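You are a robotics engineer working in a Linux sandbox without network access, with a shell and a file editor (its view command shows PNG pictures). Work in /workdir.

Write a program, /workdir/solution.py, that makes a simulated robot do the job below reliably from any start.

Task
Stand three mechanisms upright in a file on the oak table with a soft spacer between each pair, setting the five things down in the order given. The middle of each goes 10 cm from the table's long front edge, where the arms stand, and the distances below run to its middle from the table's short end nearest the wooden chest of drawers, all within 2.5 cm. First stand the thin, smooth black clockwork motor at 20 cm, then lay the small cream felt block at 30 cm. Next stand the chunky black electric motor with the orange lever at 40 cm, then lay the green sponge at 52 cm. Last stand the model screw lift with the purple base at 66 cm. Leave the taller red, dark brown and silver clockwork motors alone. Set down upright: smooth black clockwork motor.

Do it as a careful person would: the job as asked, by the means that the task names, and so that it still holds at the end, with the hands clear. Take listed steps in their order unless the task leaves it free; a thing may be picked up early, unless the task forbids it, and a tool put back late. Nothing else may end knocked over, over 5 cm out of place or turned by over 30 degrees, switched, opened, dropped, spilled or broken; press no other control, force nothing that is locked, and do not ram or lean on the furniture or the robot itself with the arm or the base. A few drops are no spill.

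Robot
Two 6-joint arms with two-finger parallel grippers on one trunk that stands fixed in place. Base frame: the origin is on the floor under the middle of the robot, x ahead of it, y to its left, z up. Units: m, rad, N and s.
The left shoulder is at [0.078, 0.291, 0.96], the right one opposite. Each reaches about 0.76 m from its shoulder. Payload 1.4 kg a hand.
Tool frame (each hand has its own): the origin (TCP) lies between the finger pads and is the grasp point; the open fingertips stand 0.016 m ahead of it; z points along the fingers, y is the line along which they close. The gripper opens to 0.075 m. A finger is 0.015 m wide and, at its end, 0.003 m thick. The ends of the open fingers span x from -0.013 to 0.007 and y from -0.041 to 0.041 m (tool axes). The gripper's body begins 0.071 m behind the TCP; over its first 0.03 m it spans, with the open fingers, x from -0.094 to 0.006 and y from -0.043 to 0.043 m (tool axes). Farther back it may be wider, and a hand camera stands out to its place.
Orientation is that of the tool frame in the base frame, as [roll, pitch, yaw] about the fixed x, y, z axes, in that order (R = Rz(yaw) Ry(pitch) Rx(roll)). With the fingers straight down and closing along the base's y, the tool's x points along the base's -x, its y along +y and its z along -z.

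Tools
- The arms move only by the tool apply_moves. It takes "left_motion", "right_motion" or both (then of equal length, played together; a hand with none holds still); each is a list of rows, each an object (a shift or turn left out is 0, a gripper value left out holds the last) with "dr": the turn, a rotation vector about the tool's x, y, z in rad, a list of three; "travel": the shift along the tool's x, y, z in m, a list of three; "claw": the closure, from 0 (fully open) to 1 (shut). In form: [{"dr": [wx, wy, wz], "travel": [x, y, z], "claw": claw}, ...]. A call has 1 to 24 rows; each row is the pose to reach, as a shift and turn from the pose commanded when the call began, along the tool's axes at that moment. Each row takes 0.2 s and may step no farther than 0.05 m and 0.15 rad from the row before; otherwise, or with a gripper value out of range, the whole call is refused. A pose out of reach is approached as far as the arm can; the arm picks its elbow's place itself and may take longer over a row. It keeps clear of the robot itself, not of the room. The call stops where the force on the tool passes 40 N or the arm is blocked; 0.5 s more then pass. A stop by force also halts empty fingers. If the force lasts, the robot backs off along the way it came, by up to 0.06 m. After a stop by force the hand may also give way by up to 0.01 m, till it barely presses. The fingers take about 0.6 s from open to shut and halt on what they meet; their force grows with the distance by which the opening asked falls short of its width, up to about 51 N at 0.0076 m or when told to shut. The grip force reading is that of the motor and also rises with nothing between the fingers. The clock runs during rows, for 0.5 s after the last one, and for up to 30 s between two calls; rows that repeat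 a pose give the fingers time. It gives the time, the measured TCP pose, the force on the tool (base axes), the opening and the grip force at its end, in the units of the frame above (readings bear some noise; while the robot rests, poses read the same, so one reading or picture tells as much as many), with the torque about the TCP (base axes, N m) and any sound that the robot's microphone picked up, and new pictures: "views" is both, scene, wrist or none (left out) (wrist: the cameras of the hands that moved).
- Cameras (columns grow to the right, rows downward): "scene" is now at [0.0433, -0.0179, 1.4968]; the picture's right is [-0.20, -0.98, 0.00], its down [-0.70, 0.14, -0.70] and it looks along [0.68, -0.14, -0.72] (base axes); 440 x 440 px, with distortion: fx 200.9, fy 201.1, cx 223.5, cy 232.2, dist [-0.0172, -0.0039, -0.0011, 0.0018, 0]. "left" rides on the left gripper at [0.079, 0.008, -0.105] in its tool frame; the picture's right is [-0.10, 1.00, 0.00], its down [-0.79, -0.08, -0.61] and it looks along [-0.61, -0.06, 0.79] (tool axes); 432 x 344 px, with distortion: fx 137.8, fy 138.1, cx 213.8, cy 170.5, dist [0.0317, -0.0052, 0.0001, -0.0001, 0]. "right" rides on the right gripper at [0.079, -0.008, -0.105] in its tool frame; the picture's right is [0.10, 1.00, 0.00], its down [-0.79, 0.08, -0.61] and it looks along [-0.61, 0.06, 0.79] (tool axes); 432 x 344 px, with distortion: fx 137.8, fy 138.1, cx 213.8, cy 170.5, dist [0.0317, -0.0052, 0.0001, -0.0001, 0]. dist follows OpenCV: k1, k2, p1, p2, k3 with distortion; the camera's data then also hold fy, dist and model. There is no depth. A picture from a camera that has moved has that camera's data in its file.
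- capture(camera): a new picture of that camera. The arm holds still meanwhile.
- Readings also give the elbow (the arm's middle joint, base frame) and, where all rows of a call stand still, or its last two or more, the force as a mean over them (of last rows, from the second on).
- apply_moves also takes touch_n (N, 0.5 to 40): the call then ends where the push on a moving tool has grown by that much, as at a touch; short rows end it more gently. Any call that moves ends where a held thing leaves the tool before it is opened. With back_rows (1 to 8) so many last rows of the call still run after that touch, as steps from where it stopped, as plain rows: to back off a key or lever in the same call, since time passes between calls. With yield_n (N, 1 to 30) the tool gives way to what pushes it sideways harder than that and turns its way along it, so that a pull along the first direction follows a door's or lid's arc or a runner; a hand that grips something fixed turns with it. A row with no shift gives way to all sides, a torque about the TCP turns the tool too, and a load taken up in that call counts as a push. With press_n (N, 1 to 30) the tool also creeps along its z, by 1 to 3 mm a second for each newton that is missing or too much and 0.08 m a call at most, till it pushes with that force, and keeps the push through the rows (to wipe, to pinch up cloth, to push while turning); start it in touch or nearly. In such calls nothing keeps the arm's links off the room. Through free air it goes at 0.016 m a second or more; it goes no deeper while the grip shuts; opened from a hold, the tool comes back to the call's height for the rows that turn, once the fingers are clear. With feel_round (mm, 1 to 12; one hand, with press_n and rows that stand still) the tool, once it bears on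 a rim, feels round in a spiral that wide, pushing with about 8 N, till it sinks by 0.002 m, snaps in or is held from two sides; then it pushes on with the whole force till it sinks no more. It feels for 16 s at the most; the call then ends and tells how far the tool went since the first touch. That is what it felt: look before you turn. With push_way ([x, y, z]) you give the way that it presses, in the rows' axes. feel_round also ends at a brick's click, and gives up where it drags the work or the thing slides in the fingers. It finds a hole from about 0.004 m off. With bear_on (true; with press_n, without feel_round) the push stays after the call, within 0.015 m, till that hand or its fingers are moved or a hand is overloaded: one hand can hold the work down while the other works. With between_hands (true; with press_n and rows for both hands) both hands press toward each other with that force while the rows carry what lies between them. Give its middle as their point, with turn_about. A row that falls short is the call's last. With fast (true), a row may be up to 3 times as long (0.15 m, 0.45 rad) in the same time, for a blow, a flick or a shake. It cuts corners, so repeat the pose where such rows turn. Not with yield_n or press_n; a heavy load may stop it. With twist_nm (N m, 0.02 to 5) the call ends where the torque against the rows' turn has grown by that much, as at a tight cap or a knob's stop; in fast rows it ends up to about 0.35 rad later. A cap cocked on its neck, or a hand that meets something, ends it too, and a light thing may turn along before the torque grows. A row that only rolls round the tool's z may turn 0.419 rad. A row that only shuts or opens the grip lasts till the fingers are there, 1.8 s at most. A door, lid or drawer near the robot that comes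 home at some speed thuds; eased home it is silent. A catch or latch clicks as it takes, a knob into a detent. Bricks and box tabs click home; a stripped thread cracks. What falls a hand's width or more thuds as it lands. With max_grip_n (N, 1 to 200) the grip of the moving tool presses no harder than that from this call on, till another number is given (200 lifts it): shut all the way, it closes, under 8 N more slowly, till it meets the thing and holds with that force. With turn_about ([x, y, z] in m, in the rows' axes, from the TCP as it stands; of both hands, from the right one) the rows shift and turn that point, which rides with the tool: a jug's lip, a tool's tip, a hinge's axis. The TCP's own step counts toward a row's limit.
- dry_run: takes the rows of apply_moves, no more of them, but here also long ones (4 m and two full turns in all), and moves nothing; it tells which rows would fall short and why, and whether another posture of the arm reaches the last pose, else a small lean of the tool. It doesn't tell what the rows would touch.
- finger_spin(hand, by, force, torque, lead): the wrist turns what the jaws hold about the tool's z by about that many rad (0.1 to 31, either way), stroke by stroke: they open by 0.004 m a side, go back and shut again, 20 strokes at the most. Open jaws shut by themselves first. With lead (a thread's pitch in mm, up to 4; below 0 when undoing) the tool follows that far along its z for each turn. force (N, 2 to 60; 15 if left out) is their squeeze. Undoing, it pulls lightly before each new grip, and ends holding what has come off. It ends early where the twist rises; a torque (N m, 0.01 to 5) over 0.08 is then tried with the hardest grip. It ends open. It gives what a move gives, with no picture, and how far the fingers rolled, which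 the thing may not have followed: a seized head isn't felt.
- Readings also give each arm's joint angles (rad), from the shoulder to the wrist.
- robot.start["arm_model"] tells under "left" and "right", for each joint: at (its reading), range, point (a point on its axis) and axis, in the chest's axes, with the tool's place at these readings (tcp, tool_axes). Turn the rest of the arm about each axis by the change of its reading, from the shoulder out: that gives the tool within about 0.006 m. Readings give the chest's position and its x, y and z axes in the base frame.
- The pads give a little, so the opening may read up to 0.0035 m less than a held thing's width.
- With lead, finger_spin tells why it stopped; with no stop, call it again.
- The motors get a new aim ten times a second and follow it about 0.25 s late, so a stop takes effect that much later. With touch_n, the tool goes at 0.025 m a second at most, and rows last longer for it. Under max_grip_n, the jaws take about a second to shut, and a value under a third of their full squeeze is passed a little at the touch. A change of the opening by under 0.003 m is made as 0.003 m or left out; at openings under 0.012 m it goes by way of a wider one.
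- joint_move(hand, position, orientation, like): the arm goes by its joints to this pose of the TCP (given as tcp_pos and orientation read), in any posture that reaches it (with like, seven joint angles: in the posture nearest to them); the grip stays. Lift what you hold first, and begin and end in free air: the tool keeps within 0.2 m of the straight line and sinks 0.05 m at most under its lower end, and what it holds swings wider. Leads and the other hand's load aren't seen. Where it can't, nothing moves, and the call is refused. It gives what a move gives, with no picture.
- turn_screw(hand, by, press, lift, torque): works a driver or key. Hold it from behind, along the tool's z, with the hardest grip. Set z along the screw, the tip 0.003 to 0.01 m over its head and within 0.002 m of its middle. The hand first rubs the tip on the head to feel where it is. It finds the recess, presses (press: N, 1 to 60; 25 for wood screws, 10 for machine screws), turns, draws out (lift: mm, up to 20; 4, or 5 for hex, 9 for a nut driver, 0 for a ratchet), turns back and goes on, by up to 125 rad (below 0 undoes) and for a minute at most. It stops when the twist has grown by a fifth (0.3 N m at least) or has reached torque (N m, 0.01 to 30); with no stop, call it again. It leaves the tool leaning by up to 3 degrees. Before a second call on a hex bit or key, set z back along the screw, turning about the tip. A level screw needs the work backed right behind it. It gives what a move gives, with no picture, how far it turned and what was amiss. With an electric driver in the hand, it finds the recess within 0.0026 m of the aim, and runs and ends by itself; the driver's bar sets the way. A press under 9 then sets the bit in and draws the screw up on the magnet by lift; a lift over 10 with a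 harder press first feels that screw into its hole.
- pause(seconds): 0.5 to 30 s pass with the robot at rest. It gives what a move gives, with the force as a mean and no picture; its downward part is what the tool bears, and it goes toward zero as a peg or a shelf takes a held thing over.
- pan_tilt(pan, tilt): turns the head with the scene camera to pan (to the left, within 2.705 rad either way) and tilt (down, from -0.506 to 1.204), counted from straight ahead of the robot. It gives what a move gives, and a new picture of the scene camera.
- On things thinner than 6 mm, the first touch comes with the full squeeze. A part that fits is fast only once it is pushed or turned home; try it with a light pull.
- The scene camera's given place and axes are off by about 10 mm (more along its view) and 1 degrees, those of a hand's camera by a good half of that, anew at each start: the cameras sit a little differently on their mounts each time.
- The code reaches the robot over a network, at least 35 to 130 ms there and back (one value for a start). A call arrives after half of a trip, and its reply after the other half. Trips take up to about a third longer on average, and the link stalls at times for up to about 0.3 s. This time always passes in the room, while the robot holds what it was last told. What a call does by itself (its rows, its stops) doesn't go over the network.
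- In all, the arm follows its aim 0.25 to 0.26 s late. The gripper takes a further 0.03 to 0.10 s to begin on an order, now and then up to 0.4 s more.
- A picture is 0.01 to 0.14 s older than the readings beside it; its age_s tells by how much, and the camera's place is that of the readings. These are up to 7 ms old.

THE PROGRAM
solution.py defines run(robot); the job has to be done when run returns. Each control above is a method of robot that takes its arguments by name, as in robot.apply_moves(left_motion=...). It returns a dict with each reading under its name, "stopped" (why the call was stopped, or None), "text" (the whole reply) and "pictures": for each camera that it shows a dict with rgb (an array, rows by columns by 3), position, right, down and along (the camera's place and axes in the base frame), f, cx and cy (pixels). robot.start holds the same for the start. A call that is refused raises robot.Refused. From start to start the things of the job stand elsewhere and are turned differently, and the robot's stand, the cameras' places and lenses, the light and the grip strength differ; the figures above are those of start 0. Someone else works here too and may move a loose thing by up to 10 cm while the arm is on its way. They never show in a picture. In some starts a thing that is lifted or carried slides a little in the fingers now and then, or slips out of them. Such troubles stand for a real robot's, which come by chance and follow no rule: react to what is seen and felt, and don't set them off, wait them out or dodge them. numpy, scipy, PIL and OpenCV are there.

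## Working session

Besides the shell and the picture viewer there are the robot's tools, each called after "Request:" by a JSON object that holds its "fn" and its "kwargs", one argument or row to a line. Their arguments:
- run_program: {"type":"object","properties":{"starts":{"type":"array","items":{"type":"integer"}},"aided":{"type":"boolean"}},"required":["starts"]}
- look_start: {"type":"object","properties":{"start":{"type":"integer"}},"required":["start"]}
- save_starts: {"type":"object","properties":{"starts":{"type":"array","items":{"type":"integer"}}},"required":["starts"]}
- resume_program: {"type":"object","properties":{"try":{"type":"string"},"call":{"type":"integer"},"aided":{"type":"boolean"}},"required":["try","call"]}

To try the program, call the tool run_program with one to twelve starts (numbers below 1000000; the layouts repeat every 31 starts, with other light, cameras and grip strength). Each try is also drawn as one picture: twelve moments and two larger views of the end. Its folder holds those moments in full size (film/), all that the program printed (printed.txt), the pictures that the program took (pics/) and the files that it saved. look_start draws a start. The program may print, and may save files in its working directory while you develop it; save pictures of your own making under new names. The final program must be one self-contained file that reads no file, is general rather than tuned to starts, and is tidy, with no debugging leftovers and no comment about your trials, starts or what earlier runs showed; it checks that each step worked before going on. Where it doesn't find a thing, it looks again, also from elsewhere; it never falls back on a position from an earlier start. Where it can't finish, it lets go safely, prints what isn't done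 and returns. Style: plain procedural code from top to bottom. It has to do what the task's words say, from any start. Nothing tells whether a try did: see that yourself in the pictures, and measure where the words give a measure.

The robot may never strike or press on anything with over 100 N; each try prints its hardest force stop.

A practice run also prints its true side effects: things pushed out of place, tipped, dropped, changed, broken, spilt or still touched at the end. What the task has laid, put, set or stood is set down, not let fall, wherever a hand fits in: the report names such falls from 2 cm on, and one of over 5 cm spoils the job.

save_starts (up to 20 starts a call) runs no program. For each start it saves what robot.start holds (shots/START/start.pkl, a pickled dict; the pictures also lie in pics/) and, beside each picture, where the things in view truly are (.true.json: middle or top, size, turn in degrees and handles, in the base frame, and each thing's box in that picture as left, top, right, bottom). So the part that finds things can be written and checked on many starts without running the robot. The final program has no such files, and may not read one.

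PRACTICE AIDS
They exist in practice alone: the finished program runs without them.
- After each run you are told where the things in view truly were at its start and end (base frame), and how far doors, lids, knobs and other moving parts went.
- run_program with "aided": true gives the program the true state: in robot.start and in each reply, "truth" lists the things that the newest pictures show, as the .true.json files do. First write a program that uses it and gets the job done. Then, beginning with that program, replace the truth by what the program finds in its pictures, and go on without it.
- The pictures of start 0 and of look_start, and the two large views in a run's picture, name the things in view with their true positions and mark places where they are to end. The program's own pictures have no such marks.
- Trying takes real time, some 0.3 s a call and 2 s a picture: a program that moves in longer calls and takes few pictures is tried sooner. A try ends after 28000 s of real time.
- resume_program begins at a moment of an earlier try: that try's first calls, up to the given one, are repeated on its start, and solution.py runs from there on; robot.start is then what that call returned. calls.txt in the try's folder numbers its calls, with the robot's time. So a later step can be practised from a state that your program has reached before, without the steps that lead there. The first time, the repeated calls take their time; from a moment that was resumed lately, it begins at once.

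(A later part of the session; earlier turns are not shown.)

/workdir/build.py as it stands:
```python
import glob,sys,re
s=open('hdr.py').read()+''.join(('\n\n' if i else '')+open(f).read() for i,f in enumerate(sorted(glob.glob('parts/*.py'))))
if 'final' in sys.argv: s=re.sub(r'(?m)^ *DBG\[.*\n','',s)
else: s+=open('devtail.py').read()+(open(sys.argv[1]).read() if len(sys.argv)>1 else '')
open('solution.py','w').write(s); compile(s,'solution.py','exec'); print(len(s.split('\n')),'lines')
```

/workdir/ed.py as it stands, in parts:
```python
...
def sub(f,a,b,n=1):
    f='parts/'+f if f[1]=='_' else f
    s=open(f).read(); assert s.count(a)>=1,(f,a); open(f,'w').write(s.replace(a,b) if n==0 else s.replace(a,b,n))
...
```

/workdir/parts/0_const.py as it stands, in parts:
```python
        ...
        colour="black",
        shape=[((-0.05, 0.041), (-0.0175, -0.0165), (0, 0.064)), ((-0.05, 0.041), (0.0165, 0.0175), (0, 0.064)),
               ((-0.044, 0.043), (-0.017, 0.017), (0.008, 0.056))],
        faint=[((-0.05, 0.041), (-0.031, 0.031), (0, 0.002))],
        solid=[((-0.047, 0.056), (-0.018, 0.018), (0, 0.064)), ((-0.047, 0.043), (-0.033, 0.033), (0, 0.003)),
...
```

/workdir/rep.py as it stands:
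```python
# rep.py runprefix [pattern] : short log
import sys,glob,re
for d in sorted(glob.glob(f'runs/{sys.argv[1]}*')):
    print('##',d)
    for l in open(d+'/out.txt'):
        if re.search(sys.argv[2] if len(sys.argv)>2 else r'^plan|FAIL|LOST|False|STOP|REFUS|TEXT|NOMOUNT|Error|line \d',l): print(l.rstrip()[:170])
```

```bash
cd /workdir && cat parts/f_job.py; cat devtail.py
```

```text
# ---------------------------------------------------------------- the job

def sight(job, name, hand, first):
    """Looks at a thing with the hand's camera and sets its pose right. False where it may have been moved."""
    before = job["poses"][name]
    pose = refit(job, hand_view(job, hand), name)
    if pose is None or np.linalg.norm((pose - before)[:2]) > 0.014:
        missed, job["missed"][name] = job["missed"].get(name, np.inf), before
        if np.linalg.norm((missed - before)[:2]) > 0.008:     # till the head's camera finds it at this place again
            return False
    if pose is not None:
        change, ahead = pose - before, turn_z(job["stance"][hand][3])[:, 0]
        change -= (0.5 if first else 1.0) * (change @ ahead) * ahead      # a low view tells the range poorly
        if first:
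            job["error"][hand][1] -= change[1]                # the planks don't show an error along them
            change[1] = 0
        job["poses"][name] = before + change
    return True


def take(job, name, hand, grip):
    """Closes in on a thing by sight and grips it. False where it has moved or the grip isn't right."""
    def way(i):
        return way_in(name, stance_at(grip, job["poses"][name]))[i]

    looks = (0, 1) if name == "screw lift" else (1, 2)
    if not travel(job, hand, overhead(hand, way(0))):
        return False
    set_fingers(job, hand, grip["opening"])
    for i in (0, 1, 2, 4):
        if not steer(job, hand, way(i), 0.008 if i else 0.03, 2 if i else 0):
            return False
        if i in looks and not sight(job, name, hand, i == looks[0]):
            return False
        if i == looks[1] and not steer(job, hand, way(i), 0.008, 3):
            return False
    pose = job["poses"][name]
    pad = (stance_now(job, hand)[:3] - [pose[0], pose[1], TABLE_Z]) @ turn_z(pose[2])
    across = turn_z(grip["turn"])[:, 1]
    grip["pad"] = pad - across * ((pad - grip["pad"]) @ across)       # the fingers centre the thing between them
    grip["held"] = set_fingers(job, hand, 0.0, THINGS[name]["squeeze"])
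    return -(0.04 if name == "sponge" else 0.006) < grip["held"] - grip["width"] < 0.006


def holds(job, hand, grip):
    return job["reply"][hand + "_grip_width"] > 0.5 * grip["held"]


def carry(job, name, hand, grip, height, stops):
    """Lifts the gripped thing and carries it to just above the last stop. False where it slips out or is held up."""
    start = job["poses"][name]
    legs = [(start, height, 0.006, 4)] + [(pose, height, 0.012, 0) for pose in stops] + [(stops[-1], 0.008, 0.008, 2)]
    stances = [stance_at(grip, pose) + [0, 0, above, 0, 0] for pose, above, _, _ in legs]
    for i, (pose, _, step, trims) in enumerate(legs):
        arrived = steer(job, hand, stances[i], step, trims)
        if not holds(job, hand, grip):
            job["poses"][name] = pose + np.r_[(stance_now(job, hand) - stances[i])[:2], 0]
            return False
        if not arrived and i < len(legs) - 1:
            for stance in stances[:i][::-1]:
                steer(job, hand, stance, 0.012)
            return False
    job["poses"][name] = stops[-1]
    return True


def lower(job, hand, height):
    """Lets the hand sink till the table has taken the load over, which should be with the pads at this height."""
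    stance, push = job["stance"][hand].copy(), 0.009
    for _ in range(60):
        stance[2] = stance_now(job, hand)[2]
        job["trim"][hand] = np.array([0, 0, -push, 0, 0, 0])
        steer(job, hand, stance.copy(), 0.004)
        now, borne = stance_now(job, hand)[2], job["reply"][hand + "_contact_force"][2] > 4.5
        resting = stance[2] - now < 0.0015
        push += 0.004 * resting
        if now < height - 0.004 or (resting and (borne or now < height + 0.003 or push > 0.02)):
            break
    job["trim"][hand] = np.array([0, 0, -0.004, 0, 0, 0])
    steer(job, hand, stance_now(job, hand))


def let_go(job, name, hand, grip):
    """Sets down what is held and opens the fingers. Returns the stance in which that was done."""
    loaded = job["reply"][hand + "_grip_width"] > 0.004
    if loaded:
        lower(job, hand, TABLE_Z + grip["pad"][2])
    set_fingers(job, hand, grip["opening"] if loaded else 0.007)      # empty fingers may have shut inside a frame
    job["trim"][hand] = np.zeros(6)
    stance = stance_now(job, hand)
    for _ in range(2 if loaded and name == "sponge" else 0):          # foam can cling to a finger: it is wiped off
        steer(job, hand, stood_off(name, stance, 0.55), 0.008, 1)
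        if refit(job, hand_view(job, hand), name) is not None:
            break
        for side in (0, 0.01, -0.01, 0):
            steer(job, hand, stance + np.r_[side * turn_z(stance[3])[:, 1], 0, 0], 0.006, 1)
    return stance


def transfer(job, name, plan):
    """Carries out a plan and parks the hand. True where the thing was set down at the plan's end."""
    hand, grip = plan["hand"], dict(plan["grip"])
    done = take(job, name, hand, grip) and carry(job, name, hand, grip, plan["height"], plan["stops"])
    stance = let_go(job, name, hand, grip) if "held" in grip else stance_now(job, hand)
    job["trim"][hand] = np.zeros(6)
    if "held" in grip or name == "screw lift" and stance[4] > LIFT_VIEW_TILT + 0.01:
        stance = stood_off(name, stance)
        steer(job, hand, stance, 0.008, 1)
    steer(job, hand, risen(stance), 0.02)
    steer(job, hand, overhead(hand, stance), 0.03)
    set_fingers(job, hand, FULL_OPENING)
    travel(job, hand, PARKED[hand])
    return done


def arrange(job):
    """Sets the things down one after the other. Returns why it couldn't go on, or None."""
    if not calibrate(job):
        return "the table's edges weren't found"
    tries = {name: 0 for name, _ in FILE}
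    while True:
        missing = survey(job)
        if missing:
            return "can't see the " + " or the ".join(missing)
        for index, (name, _) in enumerate(FILE[:job["done"]]):
            strict = index == job["done"] - 1 and tries[name] < 3
            if np.linalg.norm(job["poses"][name][:2] - goal_of(job, name)) > (0.65 if strict else 0.8) * TOLERANCE:
                job["done"] = min(job["done"], index)
        if job["done"] == len(FILE):
            return None
        name = FILE[job["done"]][0]
        tries[name] += 1
        if tries[name] > 8:
            return "the " + name + " wouldn't go to its place"
        plan = plan_transfer(job, name, goal_of(job, name))
        aside = None if plan and plan["cost"] < CRAMPED else plan_room(job, name)
        if aside:
            transfer(job, *aside)
        elif not plan:
            return "there is no clear way to move the " + name
        elif transfer(job, name, plan):
            job["done"] += 1


def run(robot):
    start = robot.start
    job = dict(robot=robot, reply=start, arms=start["arm_model"], chest=np.array(start["chest position"]),
               poses={}, missed={}, stance={}, done=0,
               error={hand: np.zeros(6) for hand in HANDS}, trim={hand: np.zeros(6) for hand in HANDS},
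               mount=dict.fromkeys(HANDS), known=dict.fromkeys(HANDS, False))
    job["aim"] = {hand: reading(job, hand) for hand in HANDS}
    problem = arrange(job)
    if problem:
        print("Not done:", ", ".join(name for name, _ in FILE[job["done"]:]), "-", problem)
    else:
        print("All five things are in their places.")


# ======== dev logging (not in the final file)
import pickle, time, traceback
DBG = {}; LOG = []; _f = open('out.txt', 'w'); _J = {}
np.set_printoptions(precision=3, suppress=True, linewidth=200)
def P(*a): print(*a, file=_f, flush=True)
def mm(v): return '[' + ' '.join(f'{1000*x:.0f}' for x in v) + ']'
def dg(v): return '[' + ' '.join(f'{57.3*x:.1f}' for x in v) + ']'
class Proxy:
    def __init__(s, r): s._r = r; s.n = 0; s.truth = {}
    def __getattr__(s, k):
        v = getattr(s._r, k)
        if k in ('apply_moves', 'joint_move', 'pan_tilt', 'capture', 'pause'):
            def f(**kw):
                s.n += 1
                try: r = v(**kw)
                except s._r.Refused as e: P('  REFUSED', k, e); raise
                for t in r.get('truth', []): s.truth[t['name']] = t
                if r.get('stopped'): P('  STOPPED', s.n, r['stopped'])
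                for l in r['text'].split('\n'):
                    if any(w in l for w in ('sound', 'short', 'heard')): P('  TEXT', s.n, l[:200])
                return r
            return f
        return v
def wrap(name, after):
    g = globals()[name]
    def f(*a, **k):
        t = time.process_time(); r = g(*a, **k); after(r, time.process_time() - t, *a, **k); return r
    globals()[name] = f
def _steer(r, t, job, hand, stance, step=0, trims=0):
    p, R = reading(job, hand); q, Q = as_read(job, hand, stance); e = job['reply']
    P(f"   s{job['robot'].n} {mm(stance[:3])} miss{mm(p-q)} trim{mm(job['trim'][hand][:3])}{dg(job['trim'][hand][3:])} rot{dg(Rot.from_matrix(R@Q.T).as_rotvec())} F{np.round(e[hand+'_contact_force']).astype(int)} w{e[hand+'_grip_width']*1000:.1f}", '' if r else 'FAIL')
def _view(r, t, job, hand):
    e, n = DBG['line']; P(f"  view{len(LOG)} c{job['robot'].n} {hand} err{mm(e[:3])}{dg(e[3:])} n{n}", '' if job['mount'][hand] else 'NOMOUNT')
    c = dict(r, rgb=r['rgb'].astype('u1'), free=r['free'].astype('u1')); del c['grey']
    LOG.append(dict(cam=c, hand=hand, poses={k: v.copy() for k, v in job['poses'].items()}, table=job['table'], read=reading(job, hand), error=job['error'][hand].copy(), n=n, opening=job['reply'][hand+'_grip_width']))
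def _refit(r, t, job, cam, name):
    d, m, s = DBG['fit']; LOG[-1].update(name=name, found=job['poses'][name] + d); P(f"  refit {name} d{mm(d[:2])}{dg(d[2:])} match {m:.2f} shown {s:.2f}", 'LOST' if r is None else '')
def _survey(r, t, job):
    P(f"survey c{job['robot'].n} t{job['reply']['time_s']:.0f}", ' '.join(f"{k[:5]}{mm(v[:2]-job['table'][:2])}{57.3*v[2]:.0f}/{DBG[k]:.2f}" for k, v in job['poses'].items()), r or '')
def _plan(r, t, job, name, goal):
    if r is None: P('plan', name, 'NONE'); return
    g = r['grip']; P(f"plan {name} {t:.0f}s cost {r['cost']:.0f} {r['hand']} pad{mm(g['pad'])} turn/tilt{dg([g['turn'], g['tilt']])} open{g['opening']*1000:.0f} h{r['height']*1000:.0f} stops", [(mm(s[:2]-job['table'][:2]), round(57.3*s[2])) for s in r['stops']])
def _take(r, t, job, name, hand, grip): P(f" take c{job['robot'].n} {name} {r} held {grip.get('held')} pad{mm(grip['pad'])}")
def _carry(r, t, job, name, hand, *a): P(f" carry c{job['robot'].n} {r} w {job['reply'][hand+'_grip_width']}")
for _n, _a in dict(steer=_steer, hand_view=_view, refit=_refit, survey=_survey, plan_transfer=_plan, take=_take, carry=_carry).items(): wrap(_n, _a)
SCN = []
def _find(r, t, cam, table, expected, pull, known):
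    c = dict(cam, rgb=cam['rgb'].astype('u1'), free=cam['free'].astype('u1')); del c['grey']
    SCN.append(dict(cam=c, table=table, pull=pull, expected={k: v.copy() for k, v in expected.items()}, poses={k: v.copy() for k, v in r.items()}))
wrap('find_things', _find)
wrap('plan_room', lambda r, t, job, name: P('ROOM', name, r and r[0], f'{t:.0f}s'))
wrap('calibrate', lambda r, t, job: P('calibrated', r, mm(job['table']) if r else ''))
_run = run
def run(robot):
    try: _run(Proxy(robot))
    except Exception: P(traceback.format_exc()); print('CRASH')
    finally: pickle.dump(LOG, open('log.pkl', 'wb')); pickle.dump(SCN, open('scenes.pkl', 'wb'))
```

```bash
cd /workdir && cat ed.py t_mot.py && python - <<'E'
from ed import *
sub('0_const.py','''        shape=[((-0.05, 0.041), (-0.0175, -0.0165), (0, 0.064)), ((-0.05, 0.041), (0.0165, 0.0175), (0, 0.064)),
               ((-0.044, 0.043), (-0.017, 0.017), (0.008, 0.056))],
        faint=[((-0.05, 0.041), (-0.031, 0.031), (0, 0.002))],''','''        shape=[((-0.053, 0.038), (-0.0175, -0.0165), (0, 0.064)), ((-0.053, 0.038), (0.0165, 0.0175), (0, 0.064)),
               ((-0.047, 0.04), (-0.017, 0.017), (0.008, 0.056))],
        faint=[((-0.06, 0.04), (-0.031, 0.031), (0, 0.002))],''')
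E
python build.py && cat t_refit.py
```

```text
import re
def sub(f,a,b,n=1):
    f='parts/'+f if f[1]=='_' else f
    s=open(f).read(); assert s.count(a)>=1,(f,a); open(f,'w').write(s.replace(a,b) if n==0 else s.replace(a,b,n))
def func(f,name,new):
    f='parts/'+f if f[1]=='_' else f
    s=open(f).read(); i=s.index('def '+name+'(')
    body=s[i:].split('\n',1); j=re.search(r'(?m)^\S',body[1])
    end=i+len(body[0])+1+j.start() if j else len(s)
    open(f,'w').write(s[:i]+(new.strip('\n')+('\n\n\n' if j else '\n') if new.strip() else '')+s[end:])
from ld import *
import sys
V=[v for v in logviews('014','016') if v.get('name')=='electric motor']
S=[]
for r in sorted(glob.glob('runs/014*')+glob.glob('runs/016*')):
    L=pickle.load(open(r+'/scenes.pkl','rb')); R0=L[0]['cam']['R']; F=[v for v in L if np.abs(v['cam']['R']-R0).max()<.02]
    for v in (F[0],F[-1]):
        cam=dict(v['cam']); cam['rgb']=cam['rgb'].astype('f4'); cam['grey']=cam['rgb'].mean(2); cam['free']=cam['free'].astype('f4')
        like=likeness(cam,v['table'],'black')
        for k,p in v['poses'].items():
            if k!='electric motor': like*=1-covered(cam,k,p)
        S.append((cam,like,v['poses']['electric motor']))
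T=THINGS['electric motor']
for x0,fx in ((0,-.05),(0,-.056),(0,-.062),(-.002,-.06)):
    T['shape']=[((-0.05+x0, 0.041+x0), (-0.0175, -0.0165), (0, 0.064)), ((-0.05+x0, 0.041+x0), (0.0165, 0.0175), (0, 0.064)),((-0.044+x0, 0.043+x0), (-0.017, 0.017), (0.008, 0.056))]
    T['faint']=[((fx, 0.041), (-0.031, 0.031), (0, 0.002))]
    E=[]
    for v in V: refit(dict(poses=v['poses'],table=v['table']),v['cam'],v['name']); E.append(DBG['fit'][0]*[1000,1000,57])
    G=np.array([(fit_thing(c,l,'electric motor',p,np.array([.008,.004,.05]))[0]-p)*[1000,1000,57] for c,l,p in S])
    print(x0,fx,'hand',np.mean(E,0).round(1),np.std(E,0).round(1),'start',G[::2].mean(0).round(1),G[::2].std(0).round(1),'file',G[1::2].mean(0).round(1),G[1::2].std(0).round(1))
1154 lines
from ld import *
import sys
for d in sys.argv[2:]:
  for r in sorted(glob.glob(f'runs/{d}*')):
    o=[]
    for i,v in enumerate(load(r[5:])):
        if sys.argv[1] not in v.get('name',''): continue
        cam=dict(v['cam']); cam['rgb']=cam['rgb'].astype('f4'); cam['grey']=cam['rgb'].mean(2); cam['free']=cam['free'].astype('f4')
        refit(dict(poses=v['poses'],table=v['table']),cam,v['name']); e,m,s=DBG['fit']; o.append(f'{i}:{e[0]*1000:.0f},{e[1]*1000:.0f},{e[2]*57:.0f} {m:.2f}'+(f'/{s:.1f}' if s<.95 else ''))
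    print(r[5:],' | '.join(o))
```

Request:
{"fn": "run_program", "kwargs": {
  "starts": [31,32,33,47,66,100]
}}

```text
start 31: the program ran to its end; ended at 299 s after 194 calls; force stops 0; side effects: none; picture: runs/020_start31/film.png
truly, at the start (base frame, m): smooth black clockwork motor middle [0.473, -0.196, 0.798], turned 0.0 degrees; table front top [0.46, 0.55, 0.76], turned -90.0 degrees; hard felt polishing block middle [0.466, -0.028, 0.771], turned 80.0 degrees; electric motor middle [0.547, 0.086, 0.792], turned 0.0 degrees; sponge middle [0.686, -0.168, 0.776]; model screw lift middle [0.681, 0.187, 0.831], turned -90.0 degrees
truly, at the end (base frame, m): smooth black clockwork motor middle [0.43, -0.249, 0.798], turned 0.0 degrees; table front top [0.46, 0.55, 0.76], turned -90.0 degrees; hard felt polishing block middle [0.432, -0.149, 0.771], turned 90.0 degrees; electric motor middle [0.429, -0.04, 0.792], turned -1.0 degrees; sponge middle [0.437, 0.065, 0.776]; model screw lift middle [0.431, 0.21, 0.831], turned -91.0 degrees
truly, parts that move: lift screw crank turns from 0 (shut) to 2160 (open) degrees: -0 at the start, -0 to -0 on the way, -0 at the end; lift platform slides from 0 (shut) to 49 (open) mm: -0 at the start, -0 to -0 on the way, -0 at the end; smooth black clockwork motor drive shaft turns from 0 (shut) to 360 (open) degrees: 0 at the start, 0 to 0 on the way, 0 at the end; electric motor shaft turns from 0 (shut) to 360 (open) degrees: 0 at the start, 0 to 0 on the way, -0 at the end; kitchen scale tare button slides from 0 (shut) to 2 (open) mm: -0 at the start, -0 to -0 on the way, -0 at the end; electric motor reversing lever turns from 0 (shut) to 28 (open) degrees: 0 at the start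, 0 to 0 on the way, 0 at the end; speed knob turns from 0 (shut) to 270 (open) degrees: 0 at the start, 0 to 0 on the way, 0 at the end; nickel motor reversing lever turns from 0 (shut) to 24 (open) degrees: -0 at the start, -0 to -0 on the way, -0 at the end
All five things are in their places.

start 32: the program ran to its end; ended at 271 s after 174 calls; force stops 0; side effects: none; picture: runs/020_start32/film.png
truly, at the start (base frame, m): smooth black clockwork motor middle [0.504, -0.111, 0.798], turned 0.0 degrees; table front top [0.41, 0.65, 0.76], turned -90.0 degrees; hard felt polishing block middle [0.491, 0.027, 0.771], turned 12.0 degrees; electric motor middle [0.479, 0.107, 0.792], turned 0.0 degrees; sponge middle [0.635, -0.064, 0.776]; model screw lift middle [0.611, 0.39, 0.831], turned -90.0 degrees; electric motor shaft middle [0.451, 0.094, 0.792], turned to 0.0 degrees (shut 0.0, open 360.0); smooth black clockwork motor drive shaft middle [0.523, -0.112, 0.83], turned to 0.0 degrees (shut 0.0, open 360.0); lift screw crank middle [0.648, 0.376, 0.878], turned to -0.0 degrees (shut 0.0, open 2160.0)
truly, at the end (base frame, m): smooth black clockwork motor middle [0.379, -0.15, 0.798], turned -1.0 degrees; table front top [0.41, 0.65, 0.76], turned -90.0 degrees; hard felt polishing block middle [0.383, -0.05, 0.771], turned 0.0 degrees; electric motor middle [0.379, 0.051, 0.792], turned 0.0 degrees; sponge middle [0.384, 0.168, 0.776]; model screw lift middle [0.382, 0.31, 0.831], turned -88.0 degrees; lift screw crank middle [0.419, 0.297, 0.878], turned to -0.0 degrees (shut 0.0, open 2160.0); lift platform middle [0.395, 0.31, 0.781], slid to -0.0 (shut 0.0, open 0.049)
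truly, parts that move: electric motor shaft turns from 0 (shut) to 360 (open) degrees: 0 at the start, 0 to 0 on the way, 0 at the end; smooth black clockwork motor drive shaft turns from 0 (shut) to 360 (open) degrees: 0 at the start, 0 to 0 on the way, -0 at the end; lift screw crank turns from 0 (shut) to 2160 (open) degrees: -0 at the start, -0 to -0 on the way, -0 at the end; lift platform slides from 0 (shut) to 49 (open) mm: -0 at the start, -0 to -0 on the way, -0 at the end; kitchen scale tare button slides from 0 (shut) to 2 (open) mm: -0 at the start, -0 to -0 on the way, -0 at the end; electric motor reversing lever turns from 0 (shut) to 28 (open) degrees: 0 at the start, 0 to 0 on the way, 0 at the end; outer terminal nut turns from 0 (shut) to 360 (open) degrees: -0 at the start, -0 to -0 on the way, -0 at the end; smooth black motor brake lever turns from 0 (shut) to -22 (open) degrees: 0 at the start, 0 to 0 on the way, 0 at the end
All five things are in their places.

start 33: the program ran to its end; ended at 285 s after 186 calls; force stops 0; side effects: none; picture: runs/020_start33/film.png
truly, at the start (base frame, m): smooth black clockwork motor middle [0.416, -0.119, 0.798], turned 0.0 degrees; table front top [0.41, 0.6, 0.76], turned -90.0 degrees; hard felt polishing block middle [0.477, -0.03, 0.771], turned 3.0 degrees; electric motor middle [0.46, 0.078, 0.792], turned 0.0 degrees; sponge middle [0.642, -0.095, 0.776]; model screw lift middle [0.536, 0.256, 0.831], turned -90.0 degrees; knurled brush cap middle [0.432, 0.066, 0.814], turned 0.0 degrees; electric motor shaft middle [0.432, 0.065, 0.792], turned to 0.0 degrees (shut 0.0, open 360.0); lift screw crank middle [0.573, 0.242, 0.878], turned to -0.0 degrees (shut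 0.0, open 2160.0); smooth black clockwork motor drive shaft middle [0.435, -0.12, 0.83], turned to 0.0 degrees (shut 0.0, open 360.0); lift platform middle [0.549, 0.256, 0.781], slid to -0.0 (shut 0.0, open 0.049)
truly, at the end (base frame, m): smooth black clockwork motor middle [0.378, -0.197, 0.798], turned 1.0 degrees; table front top [0.41, 0.6, 0.76], turned -90.0 degrees; hard felt polishing block middle [0.383, -0.101, 0.771], turned 0.0 degrees; electric motor middle [0.38, 0.004, 0.792], turned -1.0 degrees; sponge middle [0.391, 0.11, 0.776]; model screw lift middle [0.38, 0.258, 0.831], turned -89.0 degrees; lift screw crank middle [0.417, 0.245, 0.878], turned to 0.0 degrees (shut 0.0, open 2160.0)
truly, parts that move: electric motor shaft turns from 0 (shut) to 360 (open) degrees: 0 at the start, 0 to 0 on the way, 0 at the end; lift screw crank turns from 0 (shut) to 2160 (open) degrees: -0 at the start, -0 to 0.2 on the way, 0 at the end; smooth black clockwork motor drive shaft turns from 0 (shut) to 360 (open) degrees: 0 at the start, 0 to 0 on the way, -0 at the end; lift platform slides from 0 (shut) to 49 (open) mm: -0 at the start, -0 to -0 on the way, 0 at the end; kitchen scale tare button slides from 0 (shut) to 2 (open) mm: -0 at the start, -0 to -0 on the way, -0 at the end; electric motor reversing lever turns from 0 (shut) to 28 (open) degrees: 0 at the start, 0 to 0 on the way, 0 at the end; smooth black motor brake lever turns from 0 (shut) to -22 (open) degrees: 0 at the start, 0 to 0 on the way, 0 at the end; smooth black motor reversing lever turns from 0 (shut) to -20 (open) degrees: 0 at the start, 0 to 0 on the way, 0 at the end
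All five things are in their places.

start 47: the program ran to its end; ended at 380 s after 236 calls; force stops 0; side effects: none; picture: runs/020_start47/film.png
truly, at the start (base frame, m): smooth black clockwork motor middle [0.508, -0.19, 0.798], turned 0.0 degrees; table front top [0.46, 0.6, 0.76], turned -90.0 degrees; hard felt polishing block middle [0.544, -0.085, 0.771], turned 89.0 degrees; electric motor middle [0.544, 0.13, 0.792], turned 0.0 degrees; sponge middle [0.634, -0.07, 0.776]; model screw lift middle [0.681, 0.295, 0.831], turned -90.0 degrees; smooth black clockwork motor drive shaft middle [0.527, -0.19, 0.83], turned to 0.0 degrees (shut 0.0, open 360.0)
truly, at the end (base frame, m): smooth black clockwork motor middle [0.425, -0.2, 0.798], turned 1.0 degrees; table front top [0.46, 0.6, 0.76], turned -90.0 degrees; hard felt polishing block middle [0.43, -0.1, 0.771], turned 179.0 degrees; electric motor middle [0.431, 0.013, 0.792], turned -1.0 degrees; sponge middle [0.439, 0.114, 0.776]; model screw lift middle [0.431, 0.262, 0.831], turned -92.0 degrees
truly, parts that move: smooth black clockwork motor drive shaft turns from 0 (shut) to 360 (open) degrees: 0 at the start, 0 to 0 on the way, 0 at the end; lift screw crank turns from 0 (shut) to 2160 (open) degrees: -0 at the start, -0 to -0 on the way, -0 at the end; lift platform slides from 0 (shut) to 49 (open) mm: -0 at the start, -0 to -0 on the way, -0 at the end; kitchen scale tare button slides from 0 (shut) to 2 (open) mm: -0 at the start, -0 to -0 on the way, -0 at the end; electric motor shaft turns from 0 (shut) to 360 (open) degrees: 0 at the start, 0 to 0 on the way, -0 at the end; electric motor reversing lever turns from 0 (shut) to 28 (open)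 degrees: 0 at the start, 0 to 0 on the way, 0 at the end; smooth black motor brake lever turns from 0 (shut) to -22 (open) degrees: 0 at the start, 0 to 0 on the way, 0 at the end; smooth black motor reversing lever turns from 0 (shut) to -20 (open) degrees: 0 at the start, 0 to 0 on the way, 0 at the end
All five things are in their places.

start 66: the program ran to its end; ended at 297 s after 190 calls; force stops 0; side effects: none; picture: runs/020_start66/film.png
truly, at the start (base frame, m): smooth black clockwork motor middle [0.493, -0.161, 0.798], turned 0.0 degrees; table front top [0.46, 0.6, 0.76], turned -90.0 degrees; hard felt polishing block middle [0.459, 0.04, 0.771], turned -64.0 degrees; electric motor middle [0.519, 0.154, 0.792], turned 0.0 degrees; sponge middle [0.601, 0.043, 0.776]; model screw lift middle [0.617, 0.314, 0.831], turned -90.0 degrees; electric motor shaft middle [0.491, 0.141, 0.792], turned to 0.0 degrees (shut 0.0, open 360.0); lift screw crank middle [0.654, 0.3, 0.878], turned to -0.0 degrees (shut 0.0, open 2160.0); lift platform middle [0.63, 0.314, 0.781], slid to -0.0 (shut 0.0, open 0.049); smooth black clockwork motor drive shaft middle [0.512, -0.162, 0.83], turned to 0.0 degrees (shut 0.0, open 360.0); kitchen scale tare button middle [0.634, -0.34, 0.779], slid to -0.0 (shut 0.0, open 0.002)
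truly, at the end (base frame, m): smooth black clockwork motor middle [0.428, -0.201, 0.798], turned 0.0 degrees; table front top [0.46, 0.6, 0.76], turned -90.0 degrees; hard felt polishing block middle [0.432, -0.1, 0.771], turned -89.0 degrees; electric motor middle [0.433, 0.01, 0.792], turned 0.0 degrees; sponge middle [0.432, 0.121, 0.776]; model screw lift middle [0.431, 0.262, 0.831], turned -89.0 degrees
truly, parts that move: electric motor shaft turns from 0 (shut) to 360 (open) degrees: 0 at the start, 0 to 0 on the way, -0 at the end; lift screw crank turns from 0 (shut) to 2160 (open) degrees: -0 at the start, -0 to 0.1 on the way, 0.1 at the end; lift platform slides from 0 (shut) to 49 (open) mm: -0 at the start, -0 to -0 on the way, 0 at the end; smooth black clockwork motor drive shaft turns from 0 (shut) to 360 (open) degrees: 0 at the start, 0 to 0 on the way, 0 at the end; kitchen scale tare button slides from 0 (shut) to 2 (open) mm: -0 at the start, -0 to -0 on the way, -0 at the end; electric motor reversing lever turns from 0 (shut) to 28 (open) degrees: 0 at the start, 0 to 0 on the way, 0 at the end; nickel motor reversing lever turns from 0 (shut) to 24 (open) degrees: -0 at the start, -0 to -0 on the way, -0 at the end; nickel motor brake lever turns from 0 (shut) to 20 (open) degrees: -0 at the start, -0 to -0 on the way, -0 at the end
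All five things are in their places.

start 100: the program ran to its end; ended at 381 s after 248 calls; force stops 0; side effects: none; picture: runs/020_start100/film.png
truly, at the start (base frame, m): smooth black clockwork motor middle [0.546, -0.209, 0.798], turned 1.0 degrees; table front top [0.46, 0.6, 0.76], turned -90.0 degrees; hard felt polishing block middle [0.474, -0.021, 0.771], turned 81.0 degrees; electric motor middle [0.545, 0.149, 0.792], turned 0.0 degrees; sponge middle [0.566, -0.144, 0.776]; model screw lift middle [0.675, 0.362, 0.831], turned -90.0 degrees; lift screw crank middle [0.712, 0.348, 0.878], turned to -0.0 degrees (shut 0.0, open 2160.0); smooth black clockwork motor drive shaft middle [0.565, -0.21, 0.83], turned to 0.0 degrees (shut 0.0, open 360.0); lift platform middle [0.688, 0.362, 0.781], slid to -0.0 (shut 0.0, open 0.049)
truly, at the end (base frame, m): smooth black clockwork motor middle [0.435, -0.199, 0.798], turned -1.0 degrees; table front top [0.46, 0.6, 0.76], turned -90.0 degrees; hard felt polishing block middle [0.434, -0.099, 0.771], turned 90.0 degrees; electric motor middle [0.431, 0.006, 0.792], turned 0.0 degrees; sponge middle [0.432, 0.123, 0.776]; model screw lift middle [0.428, 0.261, 0.831], turned -91.0 degrees
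truly, parts that move: lift screw crank turns from 0 (shut) to 2160 (open) degrees: -0 at the start, -0 to -0 on the way, 0 at the end; smooth black clockwork motor drive shaft turns from 0 (shut) to 360 (open) degrees: 0 at the start, -1.7 to 1.2 on the way, -1.7 at the end; lift platform slides from 0 (shut) to 49 (open) mm: -0 at the start, -0 to -0 on the way, 0 at the end; electric motor shaft turns from 0 (shut) to 360 (open) degrees: 0 at the start, 0 to 0 on the way, -0 at the end; kitchen scale tare button slides from 0 (shut) to 2 (open) mm: -0 at the start, -0 to -0 on the way, -0 at the end; electric motor reversing lever turns from 0 (shut) to 28 (open) degrees: 0 at the start, 0 to 0 on the way, 0 at the end; smooth black clockwork motor winding square turns from 0 (shut) to -360 (open) degrees: 0 at the start, 0 to 0 on the way, -0 at the end; smooth black motor brake lever turns from 0 (shut) to -22 (open) degrees: 0 at the start, 0 to 0 on the way, 0 at the end
All five things are in their places.
```

```bash
cd /workdir && cp solution.py sol_020.py && python rep.py 020 'FAIL|LOST|False|STOP|REFUS|TEXT|NOMOUNT|ROOM|Error|line \d|take .* sponge|refit sponge' | cut -c1-200
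```

```text
## runs/020_start100
  STOPPED 32 stopped in row 6 (right hand): the held thing left the tool; the commanded pose is now the measured one
   s32 [418 -200 831] miss[70 -3 21] trim[15 2 25][0.7 -4.2 -0.1] rot[0.6 -3.9 0.6] F[0 1 0] w0.0 FAIL
 carry c32 False w 0.0
  refit clockwork motor d[-6 -3][-15.7] match 0.51 shown 0.92 LOST
 take c50 clockwork motor False held None pad[-12 0 60]
 take c70 clockwork motor False held 0.001 pad[-13 0 54]
  TEXT 71 heard: click
  refit sponge d[-1 -3][-1.2] match 0.95 shown 1.00
  refit sponge d[-2 -1][-0.3] match 0.84 shown 1.00
 take c192 sponge True held 0.0581 pad[0 0 26]
  refit sponge d[-1 0][-0.2] match 0.89 shown 1.00
## runs/020_start31
  refit sponge d[-4 -3][0.7] match 0.88 shown 1.00
  refit sponge d[-3 -0][0.0] match 0.62 shown 1.00
 take c136 sponge True held 0.0582 pad[-13 0 23]
  refit sponge d[1 1][0.6] match 0.67 shown 1.00
## runs/020_start32
  refit sponge d[-4 1][0.2] match 0.95 shown 1.00
  refit sponge d[-3 1][-0.4] match 0.78 shown 1.00
 take c120 sponge True held 0.058 pad[1 0 27]
  refit sponge d[-1 -2][0.2] match 0.77 shown 1.00
## runs/020_start33
  refit sponge d[-5 -3][0.4] match 0.93 shown 1.00
  refit sponge d[-4 0][0.1] match 0.71 shown 1.00
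 take c128 sponge True held 0.0581 pad[12 0 28]
  refit sponge d[5 -2][0.6] match 0.69 shown 1.00
## runs/020_start47
  refit felt block d[34 12][1.1] match -0.00 shown 0.38 LOST
 take c53 felt block False held None pad[0 0 21]
  refit felt block d[24 -23][-0.3] match 0.23 shown 0.92 LOST
 take c64 felt block False held None pad[0 0 21]
  refit felt block d[16 -22][1.3] match 0.35 shown 0.90 LOST
  refit felt block d[22 -20][-0.8] match 0.33 shown 0.91 LOST
  refit sponge d[-6 -2][-0.4] match 0.95 shown 1.00
  refit sponge d[-3 -0][0.0] match 0.87 shown 1.00
 take c181 sponge True held 0.0581 pad[-1 0 24]
  refit sponge d[5 1][-0.2] match 0.84 shown 1.00
## runs/020_start66
  refit sponge d[-7 -1][0.4] match 0.97 shown 1.00
  refit sponge d[-3 -1][-0.3] match 0.93 shown 1.00
 take c129 sponge True held 0.0586 pad[0 -0 26]
  refit sponge d[-2 0][-3.3] match 0.94 shown 1.00
```

```bash
cd /workdir && sed -n 1,100p runs/020_start100/out.txt | cut -c1-190; sed -n 60,75p runs/020_start100/calls.txt | cut -c1-250
```

```text
  view0 c9 left err[0 0 -0][1.3 0.6 0.7] n197 
  view1 c12 right err[0 0 4][1.5 -2.8 2.4] n169 
calibrated True [331 -400 1]
survey c14 t18 screw[347 764]0/0.54 scale[392 114]0/0.82 spong[233 256]1/0.93 clock[219 192]1/0.83 elect[216 550]-0/0.79 felt [143 379]83/0.87 
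plan clockwork motor 0s cost 2 right pad[-12 0 60] turn/tilt[0.0 30.0] open49 h12 stops [('[100 200]', 0)]
   s17 [538 -209 944] miss[-1 1 -4] trim[0 0 0][0.0 0.0 0.0] rot[-0.2 0.6 0.3] F[6 1 2] w49.0 
   s19 [538 -209 904] miss[0 0 1] trim[-0 -1 -5][-0.1 0.4 -0.2] rot[0.1 -0.2 0.1] F[1 2 1] w49.0 
  view2 c20 right err[1 0 5][0.9 -2.7 2.9] n124 
  refit clockwork motor d[-1 -2][-0.1] match 0.76 shown 1.00 
   s21 [537 -209 866] miss[1 1 2] trim[-0 -1 -5][-0.1 0.4 -0.2] rot[0.0 -0.3 -0.1] F[1 1 2] w49.0 
  view3 c22 right err[0 1 6][0.8 -2.8 2.9] n117 
  refit clockwork motor d[-4 -2][-0.3] match 0.82 shown 1.00 
   s23 [538 -210 866] miss[-0 1 -0] trim[-0 -1 -5][-0.1 0.4 -0.2] rot[-0.1 -0.1 0.2] F[-3  0  1] w49.0 
   s25 [538 -210 820] miss[-0 -0 -1] trim[-2 -1 -7][-0.0 0.7 -0.3] rot[-0.1 -0.1 -0.1] F[2 0 2] w49.0 
 take c26 clockwork motor True held 0.0235 pad[-12 0 59]
   s31 [537 -210 831] miss[-3 -0 -3] trim[15 2 25][0.7 -4.2 -0.1] rot[-0.0 1.1 0.1] F[ 5  1 -5] w23.5 
  STOPPED 32 stopped in row 6 (right hand): the held thing left the tool; the commanded pose is now the measured one
   s32 [418 -200 831] miss[70 -3 21] trim[15 2 25][0.7 -4.2 -0.1] rot[0.6 -3.9 0.6] F[0 1 0] w0.0 FAIL
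 carry c32 False w 0.0
   s35 [489 -203 936] miss[0 0 0] trim[1 0 4][0.3 -0.2 -0.2] rot[-0.1 0.3 -0.0] F[ 1  0 -1] w6.1 
   s36 [489 -203 976] miss[-0 0 -2] trim[1 0 4][0.3 -0.2 -0.2] rot[-0.2 0.7 -0.1] F[ 0  0 -1] w6.1 
   s37 [489 -203 1010] miss[-1 1 0] trim[1 0 4][0.3 -0.2 -0.2] rot[-0.1 0.3 -0.0] F[-2  0 -3] w6.1 
survey c41 t56 screw[348 764]-0/0.54 scale[393 114]-0/0.82 spong[244 259]-15/0.76 elect[216 550]0/0.78 felt [143 379]81/0.87 clock[185 211]9/0.77 
plan clockwork motor 0s cost 2 right pad[-12 0 60] turn/tilt[0.0 25.0] open49 h12 stops [('[100 200]', 0)]
   s44 [504 -191 944] miss[1 2 -2] trim[0 0 0][0.0 0.0 0.0] rot[-0.1 0.0 0.4] F[4 1 2] w49.0 
   s46 [504 -191 904] miss[-0 -0 0] trim[-1 -1 -6][-0.1 0.6 -0.2] rot[-0.1 -0.1 0.1] F[-1  0  1] w49.0 
  view4 c47 right err[1 2 5][1.2 -2.6 2.7] n147 
  refit clockwork motor d[-5 2][-13.1] match 0.48 shown 0.94 
   s49 [501 -188 866] miss[-0 0 -2] trim[-1 1 -6][-0.3 0.3 -0.3] rot[0.1 0.0 -0.2] F[-2 -1  0] w49.0 
  view5 c50 right err[1 -0 5][1.2 -2.5 2.4] n183 
  refit clockwork motor d[-6 -3][-15.7] match 0.51 shown 0.92 LOST
 take c50 clockwork motor False held None pad[-12 0 60]
   s51 [501 -188 904] miss[-2 -1 -7] trim[0 0 0][0.0 0.0 0.0] rot[-0.0 0.9 -0.3] F[ 0  0 -2] w49.0 
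   s52 [501 -188 1010] miss[-2 -1 -2] trim[0 0 0][0.0 0.0 0.0] rot[0.2 -0.1 -0.3] F[-2 -1 -2] w49.0 
survey c56 t80 screw[348 765]0/0.54 scale[394 114]-0/0.83 spong[244 260]-16/0.76 elect[216 550]-0/0.78 felt [143 379]82/0.88 clock[186 212]9/0.77 
plan clockwork motor 0s cost 2 right pad[-12 0 60] turn/tilt[0.0 25.0] open49 h12 stops [('[100 200]', 0)]
   s59 [505 -190 944] miss[0 -0 -4] trim[0 0 0][0.0 0.0 0.0] rot[-0.0 0.8 0.0] F[5 2 0] w49.0 
   s61 [505 -190 904] miss[-0 0 -0] trim[-1 -0 -4][-0.3 0.3 -0.1] rot[0.1 -0.1 0.1] F[-2 -1  1] w49.0 
  view6 c62 right err[1 1 6][1.2 -2.6 2.5] n148 
  refit clockwork motor d[-5 -1][-12.3] match 0.46 shown 0.97 
   s63 [502 -187 866] miss[1 -1 -0] trim[-1 -0 -4][-0.3 0.3 -0.1] rot[-0.1 -0.0 0.1] F[-3 -1  0] w49.0 
  view7 c64 right err[1 0 5][1.2 -2.5 2.4] n187 
  refit clockwork motor d[-8 0][-12.8] match 0.49 shown 0.93 
   s66 [503 -185 866] miss[0 -1 -1] trim[-0 1 -2][-0.3 0.1 -0.2] rot[-0.2 0.1 -0.2] F[-3 -2  0] w49.0 
   s69 [503 -185 820] miss[-1 0 -5] trim[-5 -2 -7][-0.8 1.0 -0.0] rot[0.2 0.3 -0.0] F[ 1 -1  0] w49.0 
 take c70 clockwork motor False held 0.001 pad[-13 0 54]
  TEXT 71 heard: click
   s73 [511 -190 918] miss[-0 0 -1] trim[2 -1 7][0.3 -0.7 0.2] rot[-0.2 0.3 0.1] F[ 2  2 -1] w6.1 
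   s74 [511 -190 958] miss[1 0 1] trim[2 -1 7][0.3 -0.7 0.2] rot[-0.3 0.3 0.0] F[-1  0 -2] w6.1 
   s75 [511 -190 1010] miss[2 -1 13] trim[2 -1 7][0.3 -0.7 0.2] rot[0.2 -1.3 0.1] F[-4 -2 -1] w6.1 
survey c78 t118 screw[348 764]0/0.55 scale[390 115]-0/0.86 spong[235 259]-1/0.93 clock[205 212]-17/0.69 elect[215 550]0/0.78 felt [143 379]82/0.89 
plan clockwork motor 0s cost 5 right pad[-12 0 60] turn/tilt[0.0 30.0] open49 h12 stops [('[100 200]', 0)]
   s81 [525 -184 944] miss[1 3 -4] trim[0 0 0][0.0 0.0 0.0] rot[-0.2 0.7 0.3] F[5 3 1] w49.0 
   s84 [525 -184 904] miss[-0 -0 -1] trim[-1 -4 -4][-0.2 0.2 -0.4] rot[0.1 0.0 -0.1] F[3 2 1] w49.0 
  view8 c85 right err[-1 3 5][1.0 -2.3 2.8] n161 
  refit clockwork motor d[-3 1][-3.0] match 0.75 shown 0.98 
   s88 [523 -184 866] miss[-0 -0 -2] trim[-0 -1 -6][-0.2 0.2 -0.6] rot[0.0 -0.2 -0.3] F[-2  0  1] w49.0 
  view9 c89 right err[-0 1 5][1.0 -2.3 2.5] n157 
  refit clockwork motor d[-4 -1][-4.6] match 0.78 shown 0.97 
   s91 [523 -185 866] miss[1 -1 -1] trim[0 0 -2][-0.5 0.3 -0.4] rot[-0.2 0.1 -0.4] F[ 1 -1  1] w49.0 
   s93 [523 -185 820] miss[1 1 0] trim[-3 -2 -6][-0.5 0.6 -0.3] rot[-0.1 -0.0 -0.4] F[1 0 1] w49.0 
 take c94 clockwork motor True held 0.0235 pad[-11 0 60]
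   s99 [524 -185 832] miss[-3 -1 -4] trim[18 1 25][0.7 -5.0 -0.6] rot[-0.0 0.8 -0.0] F[-1 -1 -6] w23.5 
   s100 [419 -200 832] miss[2 -2 8] trim[18 1 25][0.7 -5.0 -0.6] rot[-0.5 -0.0 -1.0] F[ 4  2 -4] w23.5 
   s103 [419 -200 828] miss[-0 1 1] trim[14 3 11][0.9 -3.8 0.1] rot[0.3 -0.4 0.1] F[-1  0 -2] w23.5 
 carry c103 True w 0.0235
   s104 [419 -200 829] miss[-2 -1 -5] trim[0 0 -9][0.0 0.0 0.0] rot[0.0 0.1 0.1] F[-2 -1  3] w23.5 
   s105 [419 -200 824] miss[1 0 -1] trim[0 0 -9][0.0 0.0 0.0] rot[0.3 -0.7 0.2] F[-3 -1  4] w23.5 
   s106 [420 -200 823] miss[0 -1 0] trim[0 0 -4][0.0 0.0 0.0] rot[0.3 -0.7 0.0] F[-5 -2  1] w23.5 
   s109 [420 -200 906] miss[0 -0 -1] trim[2 1 5][0.2 -0.8 -0.2] rot[-0.1 0.1 0.0] F[-2 -1 -4] w49.3 
   s110 [420 -200 946] miss[0 0 -1] trim[2 1 5][0.2 -0.8 -0.2] rot[-0.1 0.1 0.1] F[ 0  0 -1] w49.3 
   s111 [420 -200 1010] miss[1 2 -0] trim[2 1 5][0.2 -0.8 -0.2] rot[0.0 0.3 0.2] F[ 0 -1 -2] w49.3 
survey c114 t170 screw[348 764]-0/0.57 scale[390 115]-0/0.87 spong[235 260]1/0.93 clock[107 201]-1/0.63 elect[216 550]-0/0.77 felt [143 379]82/0.89 
plan felt block 1s cost 5 left pad[0 0 21] turn/tilt[-90.0 35.0] open75 h12 stops [('[100 300]', 90)]
   s117 [474 -21 875] miss[-0 -1 12] trim[0 0 0][0.0 0.0 0.0] rot[-0.6 -0.7 0.0] F[-1 -1  2] w75.1 
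   s119 [474 -21 835] miss[-1 -0 -2] trim[-0 1 -7][0.4 0.5 0.0] rot[0.2 0.2 -0.0] F[-1  0  0] w75.1 
  view10 c120 left err[2 0 -2][1.2 0.3 0.3] n102 
  refit felt block d[-0 -3][0.4] match 0.88 shown 1.00 
   s121 [474 -21 811] miss[1 -0 1] trim[-0 1 -7][0.4 0.5 0.0] rot[0.0 0.1 -0.2] F[0 1 2] w75.1 
  view11 c122 left err[5 3 -3][1.5 -0.0 0.6] n93 
  refit felt block d[-1 -1][-0.3] match 0.82 shown 1.00 
   s126 [474 -22 811] miss[-2 2 -6] trim[-1 -1 3][-0.4 -0.1 -0.2] rot[0.5 0.7 0.1] F[ 0  0 -2] w75.1 
   s128 [474 -22 781] miss[-1 -0 -1] trim[-3 1 -7][0.2 0.4 -0.2] rot[-0.2 -0.1 -0.1] F[0 1 1] w75.1 
 take c129 felt block True held 0.0595 pad[-0 1 20]
   s133 [473 -22 792] miss[-1 0 1] trim[3 -4 11][-0.7 -0.9 -0.1] rot[0.1 0.2 -0.1] F[-1  1 -2] w59.5 
   s134 [430 -100 792] miss[2 -2 16] trim[3 -4 11][-0.7 -0.9 -0.1] rot[-1.0 -0.6 -0.5] F[-3  6  0] w59.5 
   s137 [430 -100 788] miss[0 -0 -0] trim[-0 0 -6][0.6 0.2 0.3] rot[-0.0 -0.2 0.2] F[-1  3  1] w59.5 
 carry c137 True w 0.0595
   s138 [430 -100 788] miss[0 -0 -4] trim[0 0 -9][0.0 0.0 0.0] rot[-0.2 -0.3 0.3] F[ 1 -1  1] w59.5 
   s139 [430 -100 783] miss[1 -1 -1] trim[0 0 -9][0.0 0.0 0.0] rot[-0.4 -0.4 0.3] F[0 1 1] w59.5 
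   s140 [430 -101 782] miss[0 0 0] trim[0 0 -4][0.0 0.0 0.0] rot[-0.4 -0.4 0.3] F[-2  3  0] w59.5 
   s143 [430 -101 837] miss[-0 1 -2] trim[1 -2 9][-0.8 -0.5 -0.2] rot[0.5 0.1 0.1] F[-1  1 -4] w75.1 
   s144 [430 -101 877] miss[0 2 -3] trim[1 -2 9][-0.8 -0.5 -0.2] rot[0.4 0.1 0.1] F[ 0 -1 -2] w75.1 
   s145 [399 -66 1010] miss[5 -5 1] trim[1 -2 9][-0.8 -0.5 -0.2] rot[0.2 0.2 -0.1] F[-2  6 -4] w75.1 
survey c148 t218 screw[348 764]0/0.56 scale[390 114]0/0.87 spong[235 260]1/0.93 clock[107 201]-0/0.63 elect[216 550]-1/0.76 felt [103 301]91/0.82 
plan electric motor 0s cost 3 left pad[-19 0 58] turn/tilt[0.0 30.0] open65 h12 stops [('[99 400]', 0)]
   s151 [528 150 922] miss[-1 -2 -4] trim[0 0 0][0.0 0.0 0.0] rot[0.1 0.9 -0.4] F[ 9 -4  2] w64.9 
   s153 [528 150 882] miss[-1 -1 -0] trim[-1 3 -7][0.3 0.4 0.3] rot[-0.2 -0.1 -0.3] F[ 0 -1  1] w64.9 
  view12 c154 left err[2 3 -4][1.3 0.2 0.6] n108 
  refit electric motor d[-3 2][-0.8] match 0.84 shown 1.00 
60 91.9 s apply_moves
61 92.9 s apply_moves
62 93.6 s apply_moves
63 96.5 s apply_moves
64 97.2 s apply_moves
65 100.1 s apply_moves
66 101.0 s apply_moves
67 103.0 s apply_moves
68 104.1 s apply_moves
69 105.1 s apply_moves
70 106.6 s apply_moves
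71 108.2 s apply_moves
72 111.7 s apply_moves
73 112.7 s apply_moves
74 114.0 s apply_moves
75 115.2 s apply_moves
```

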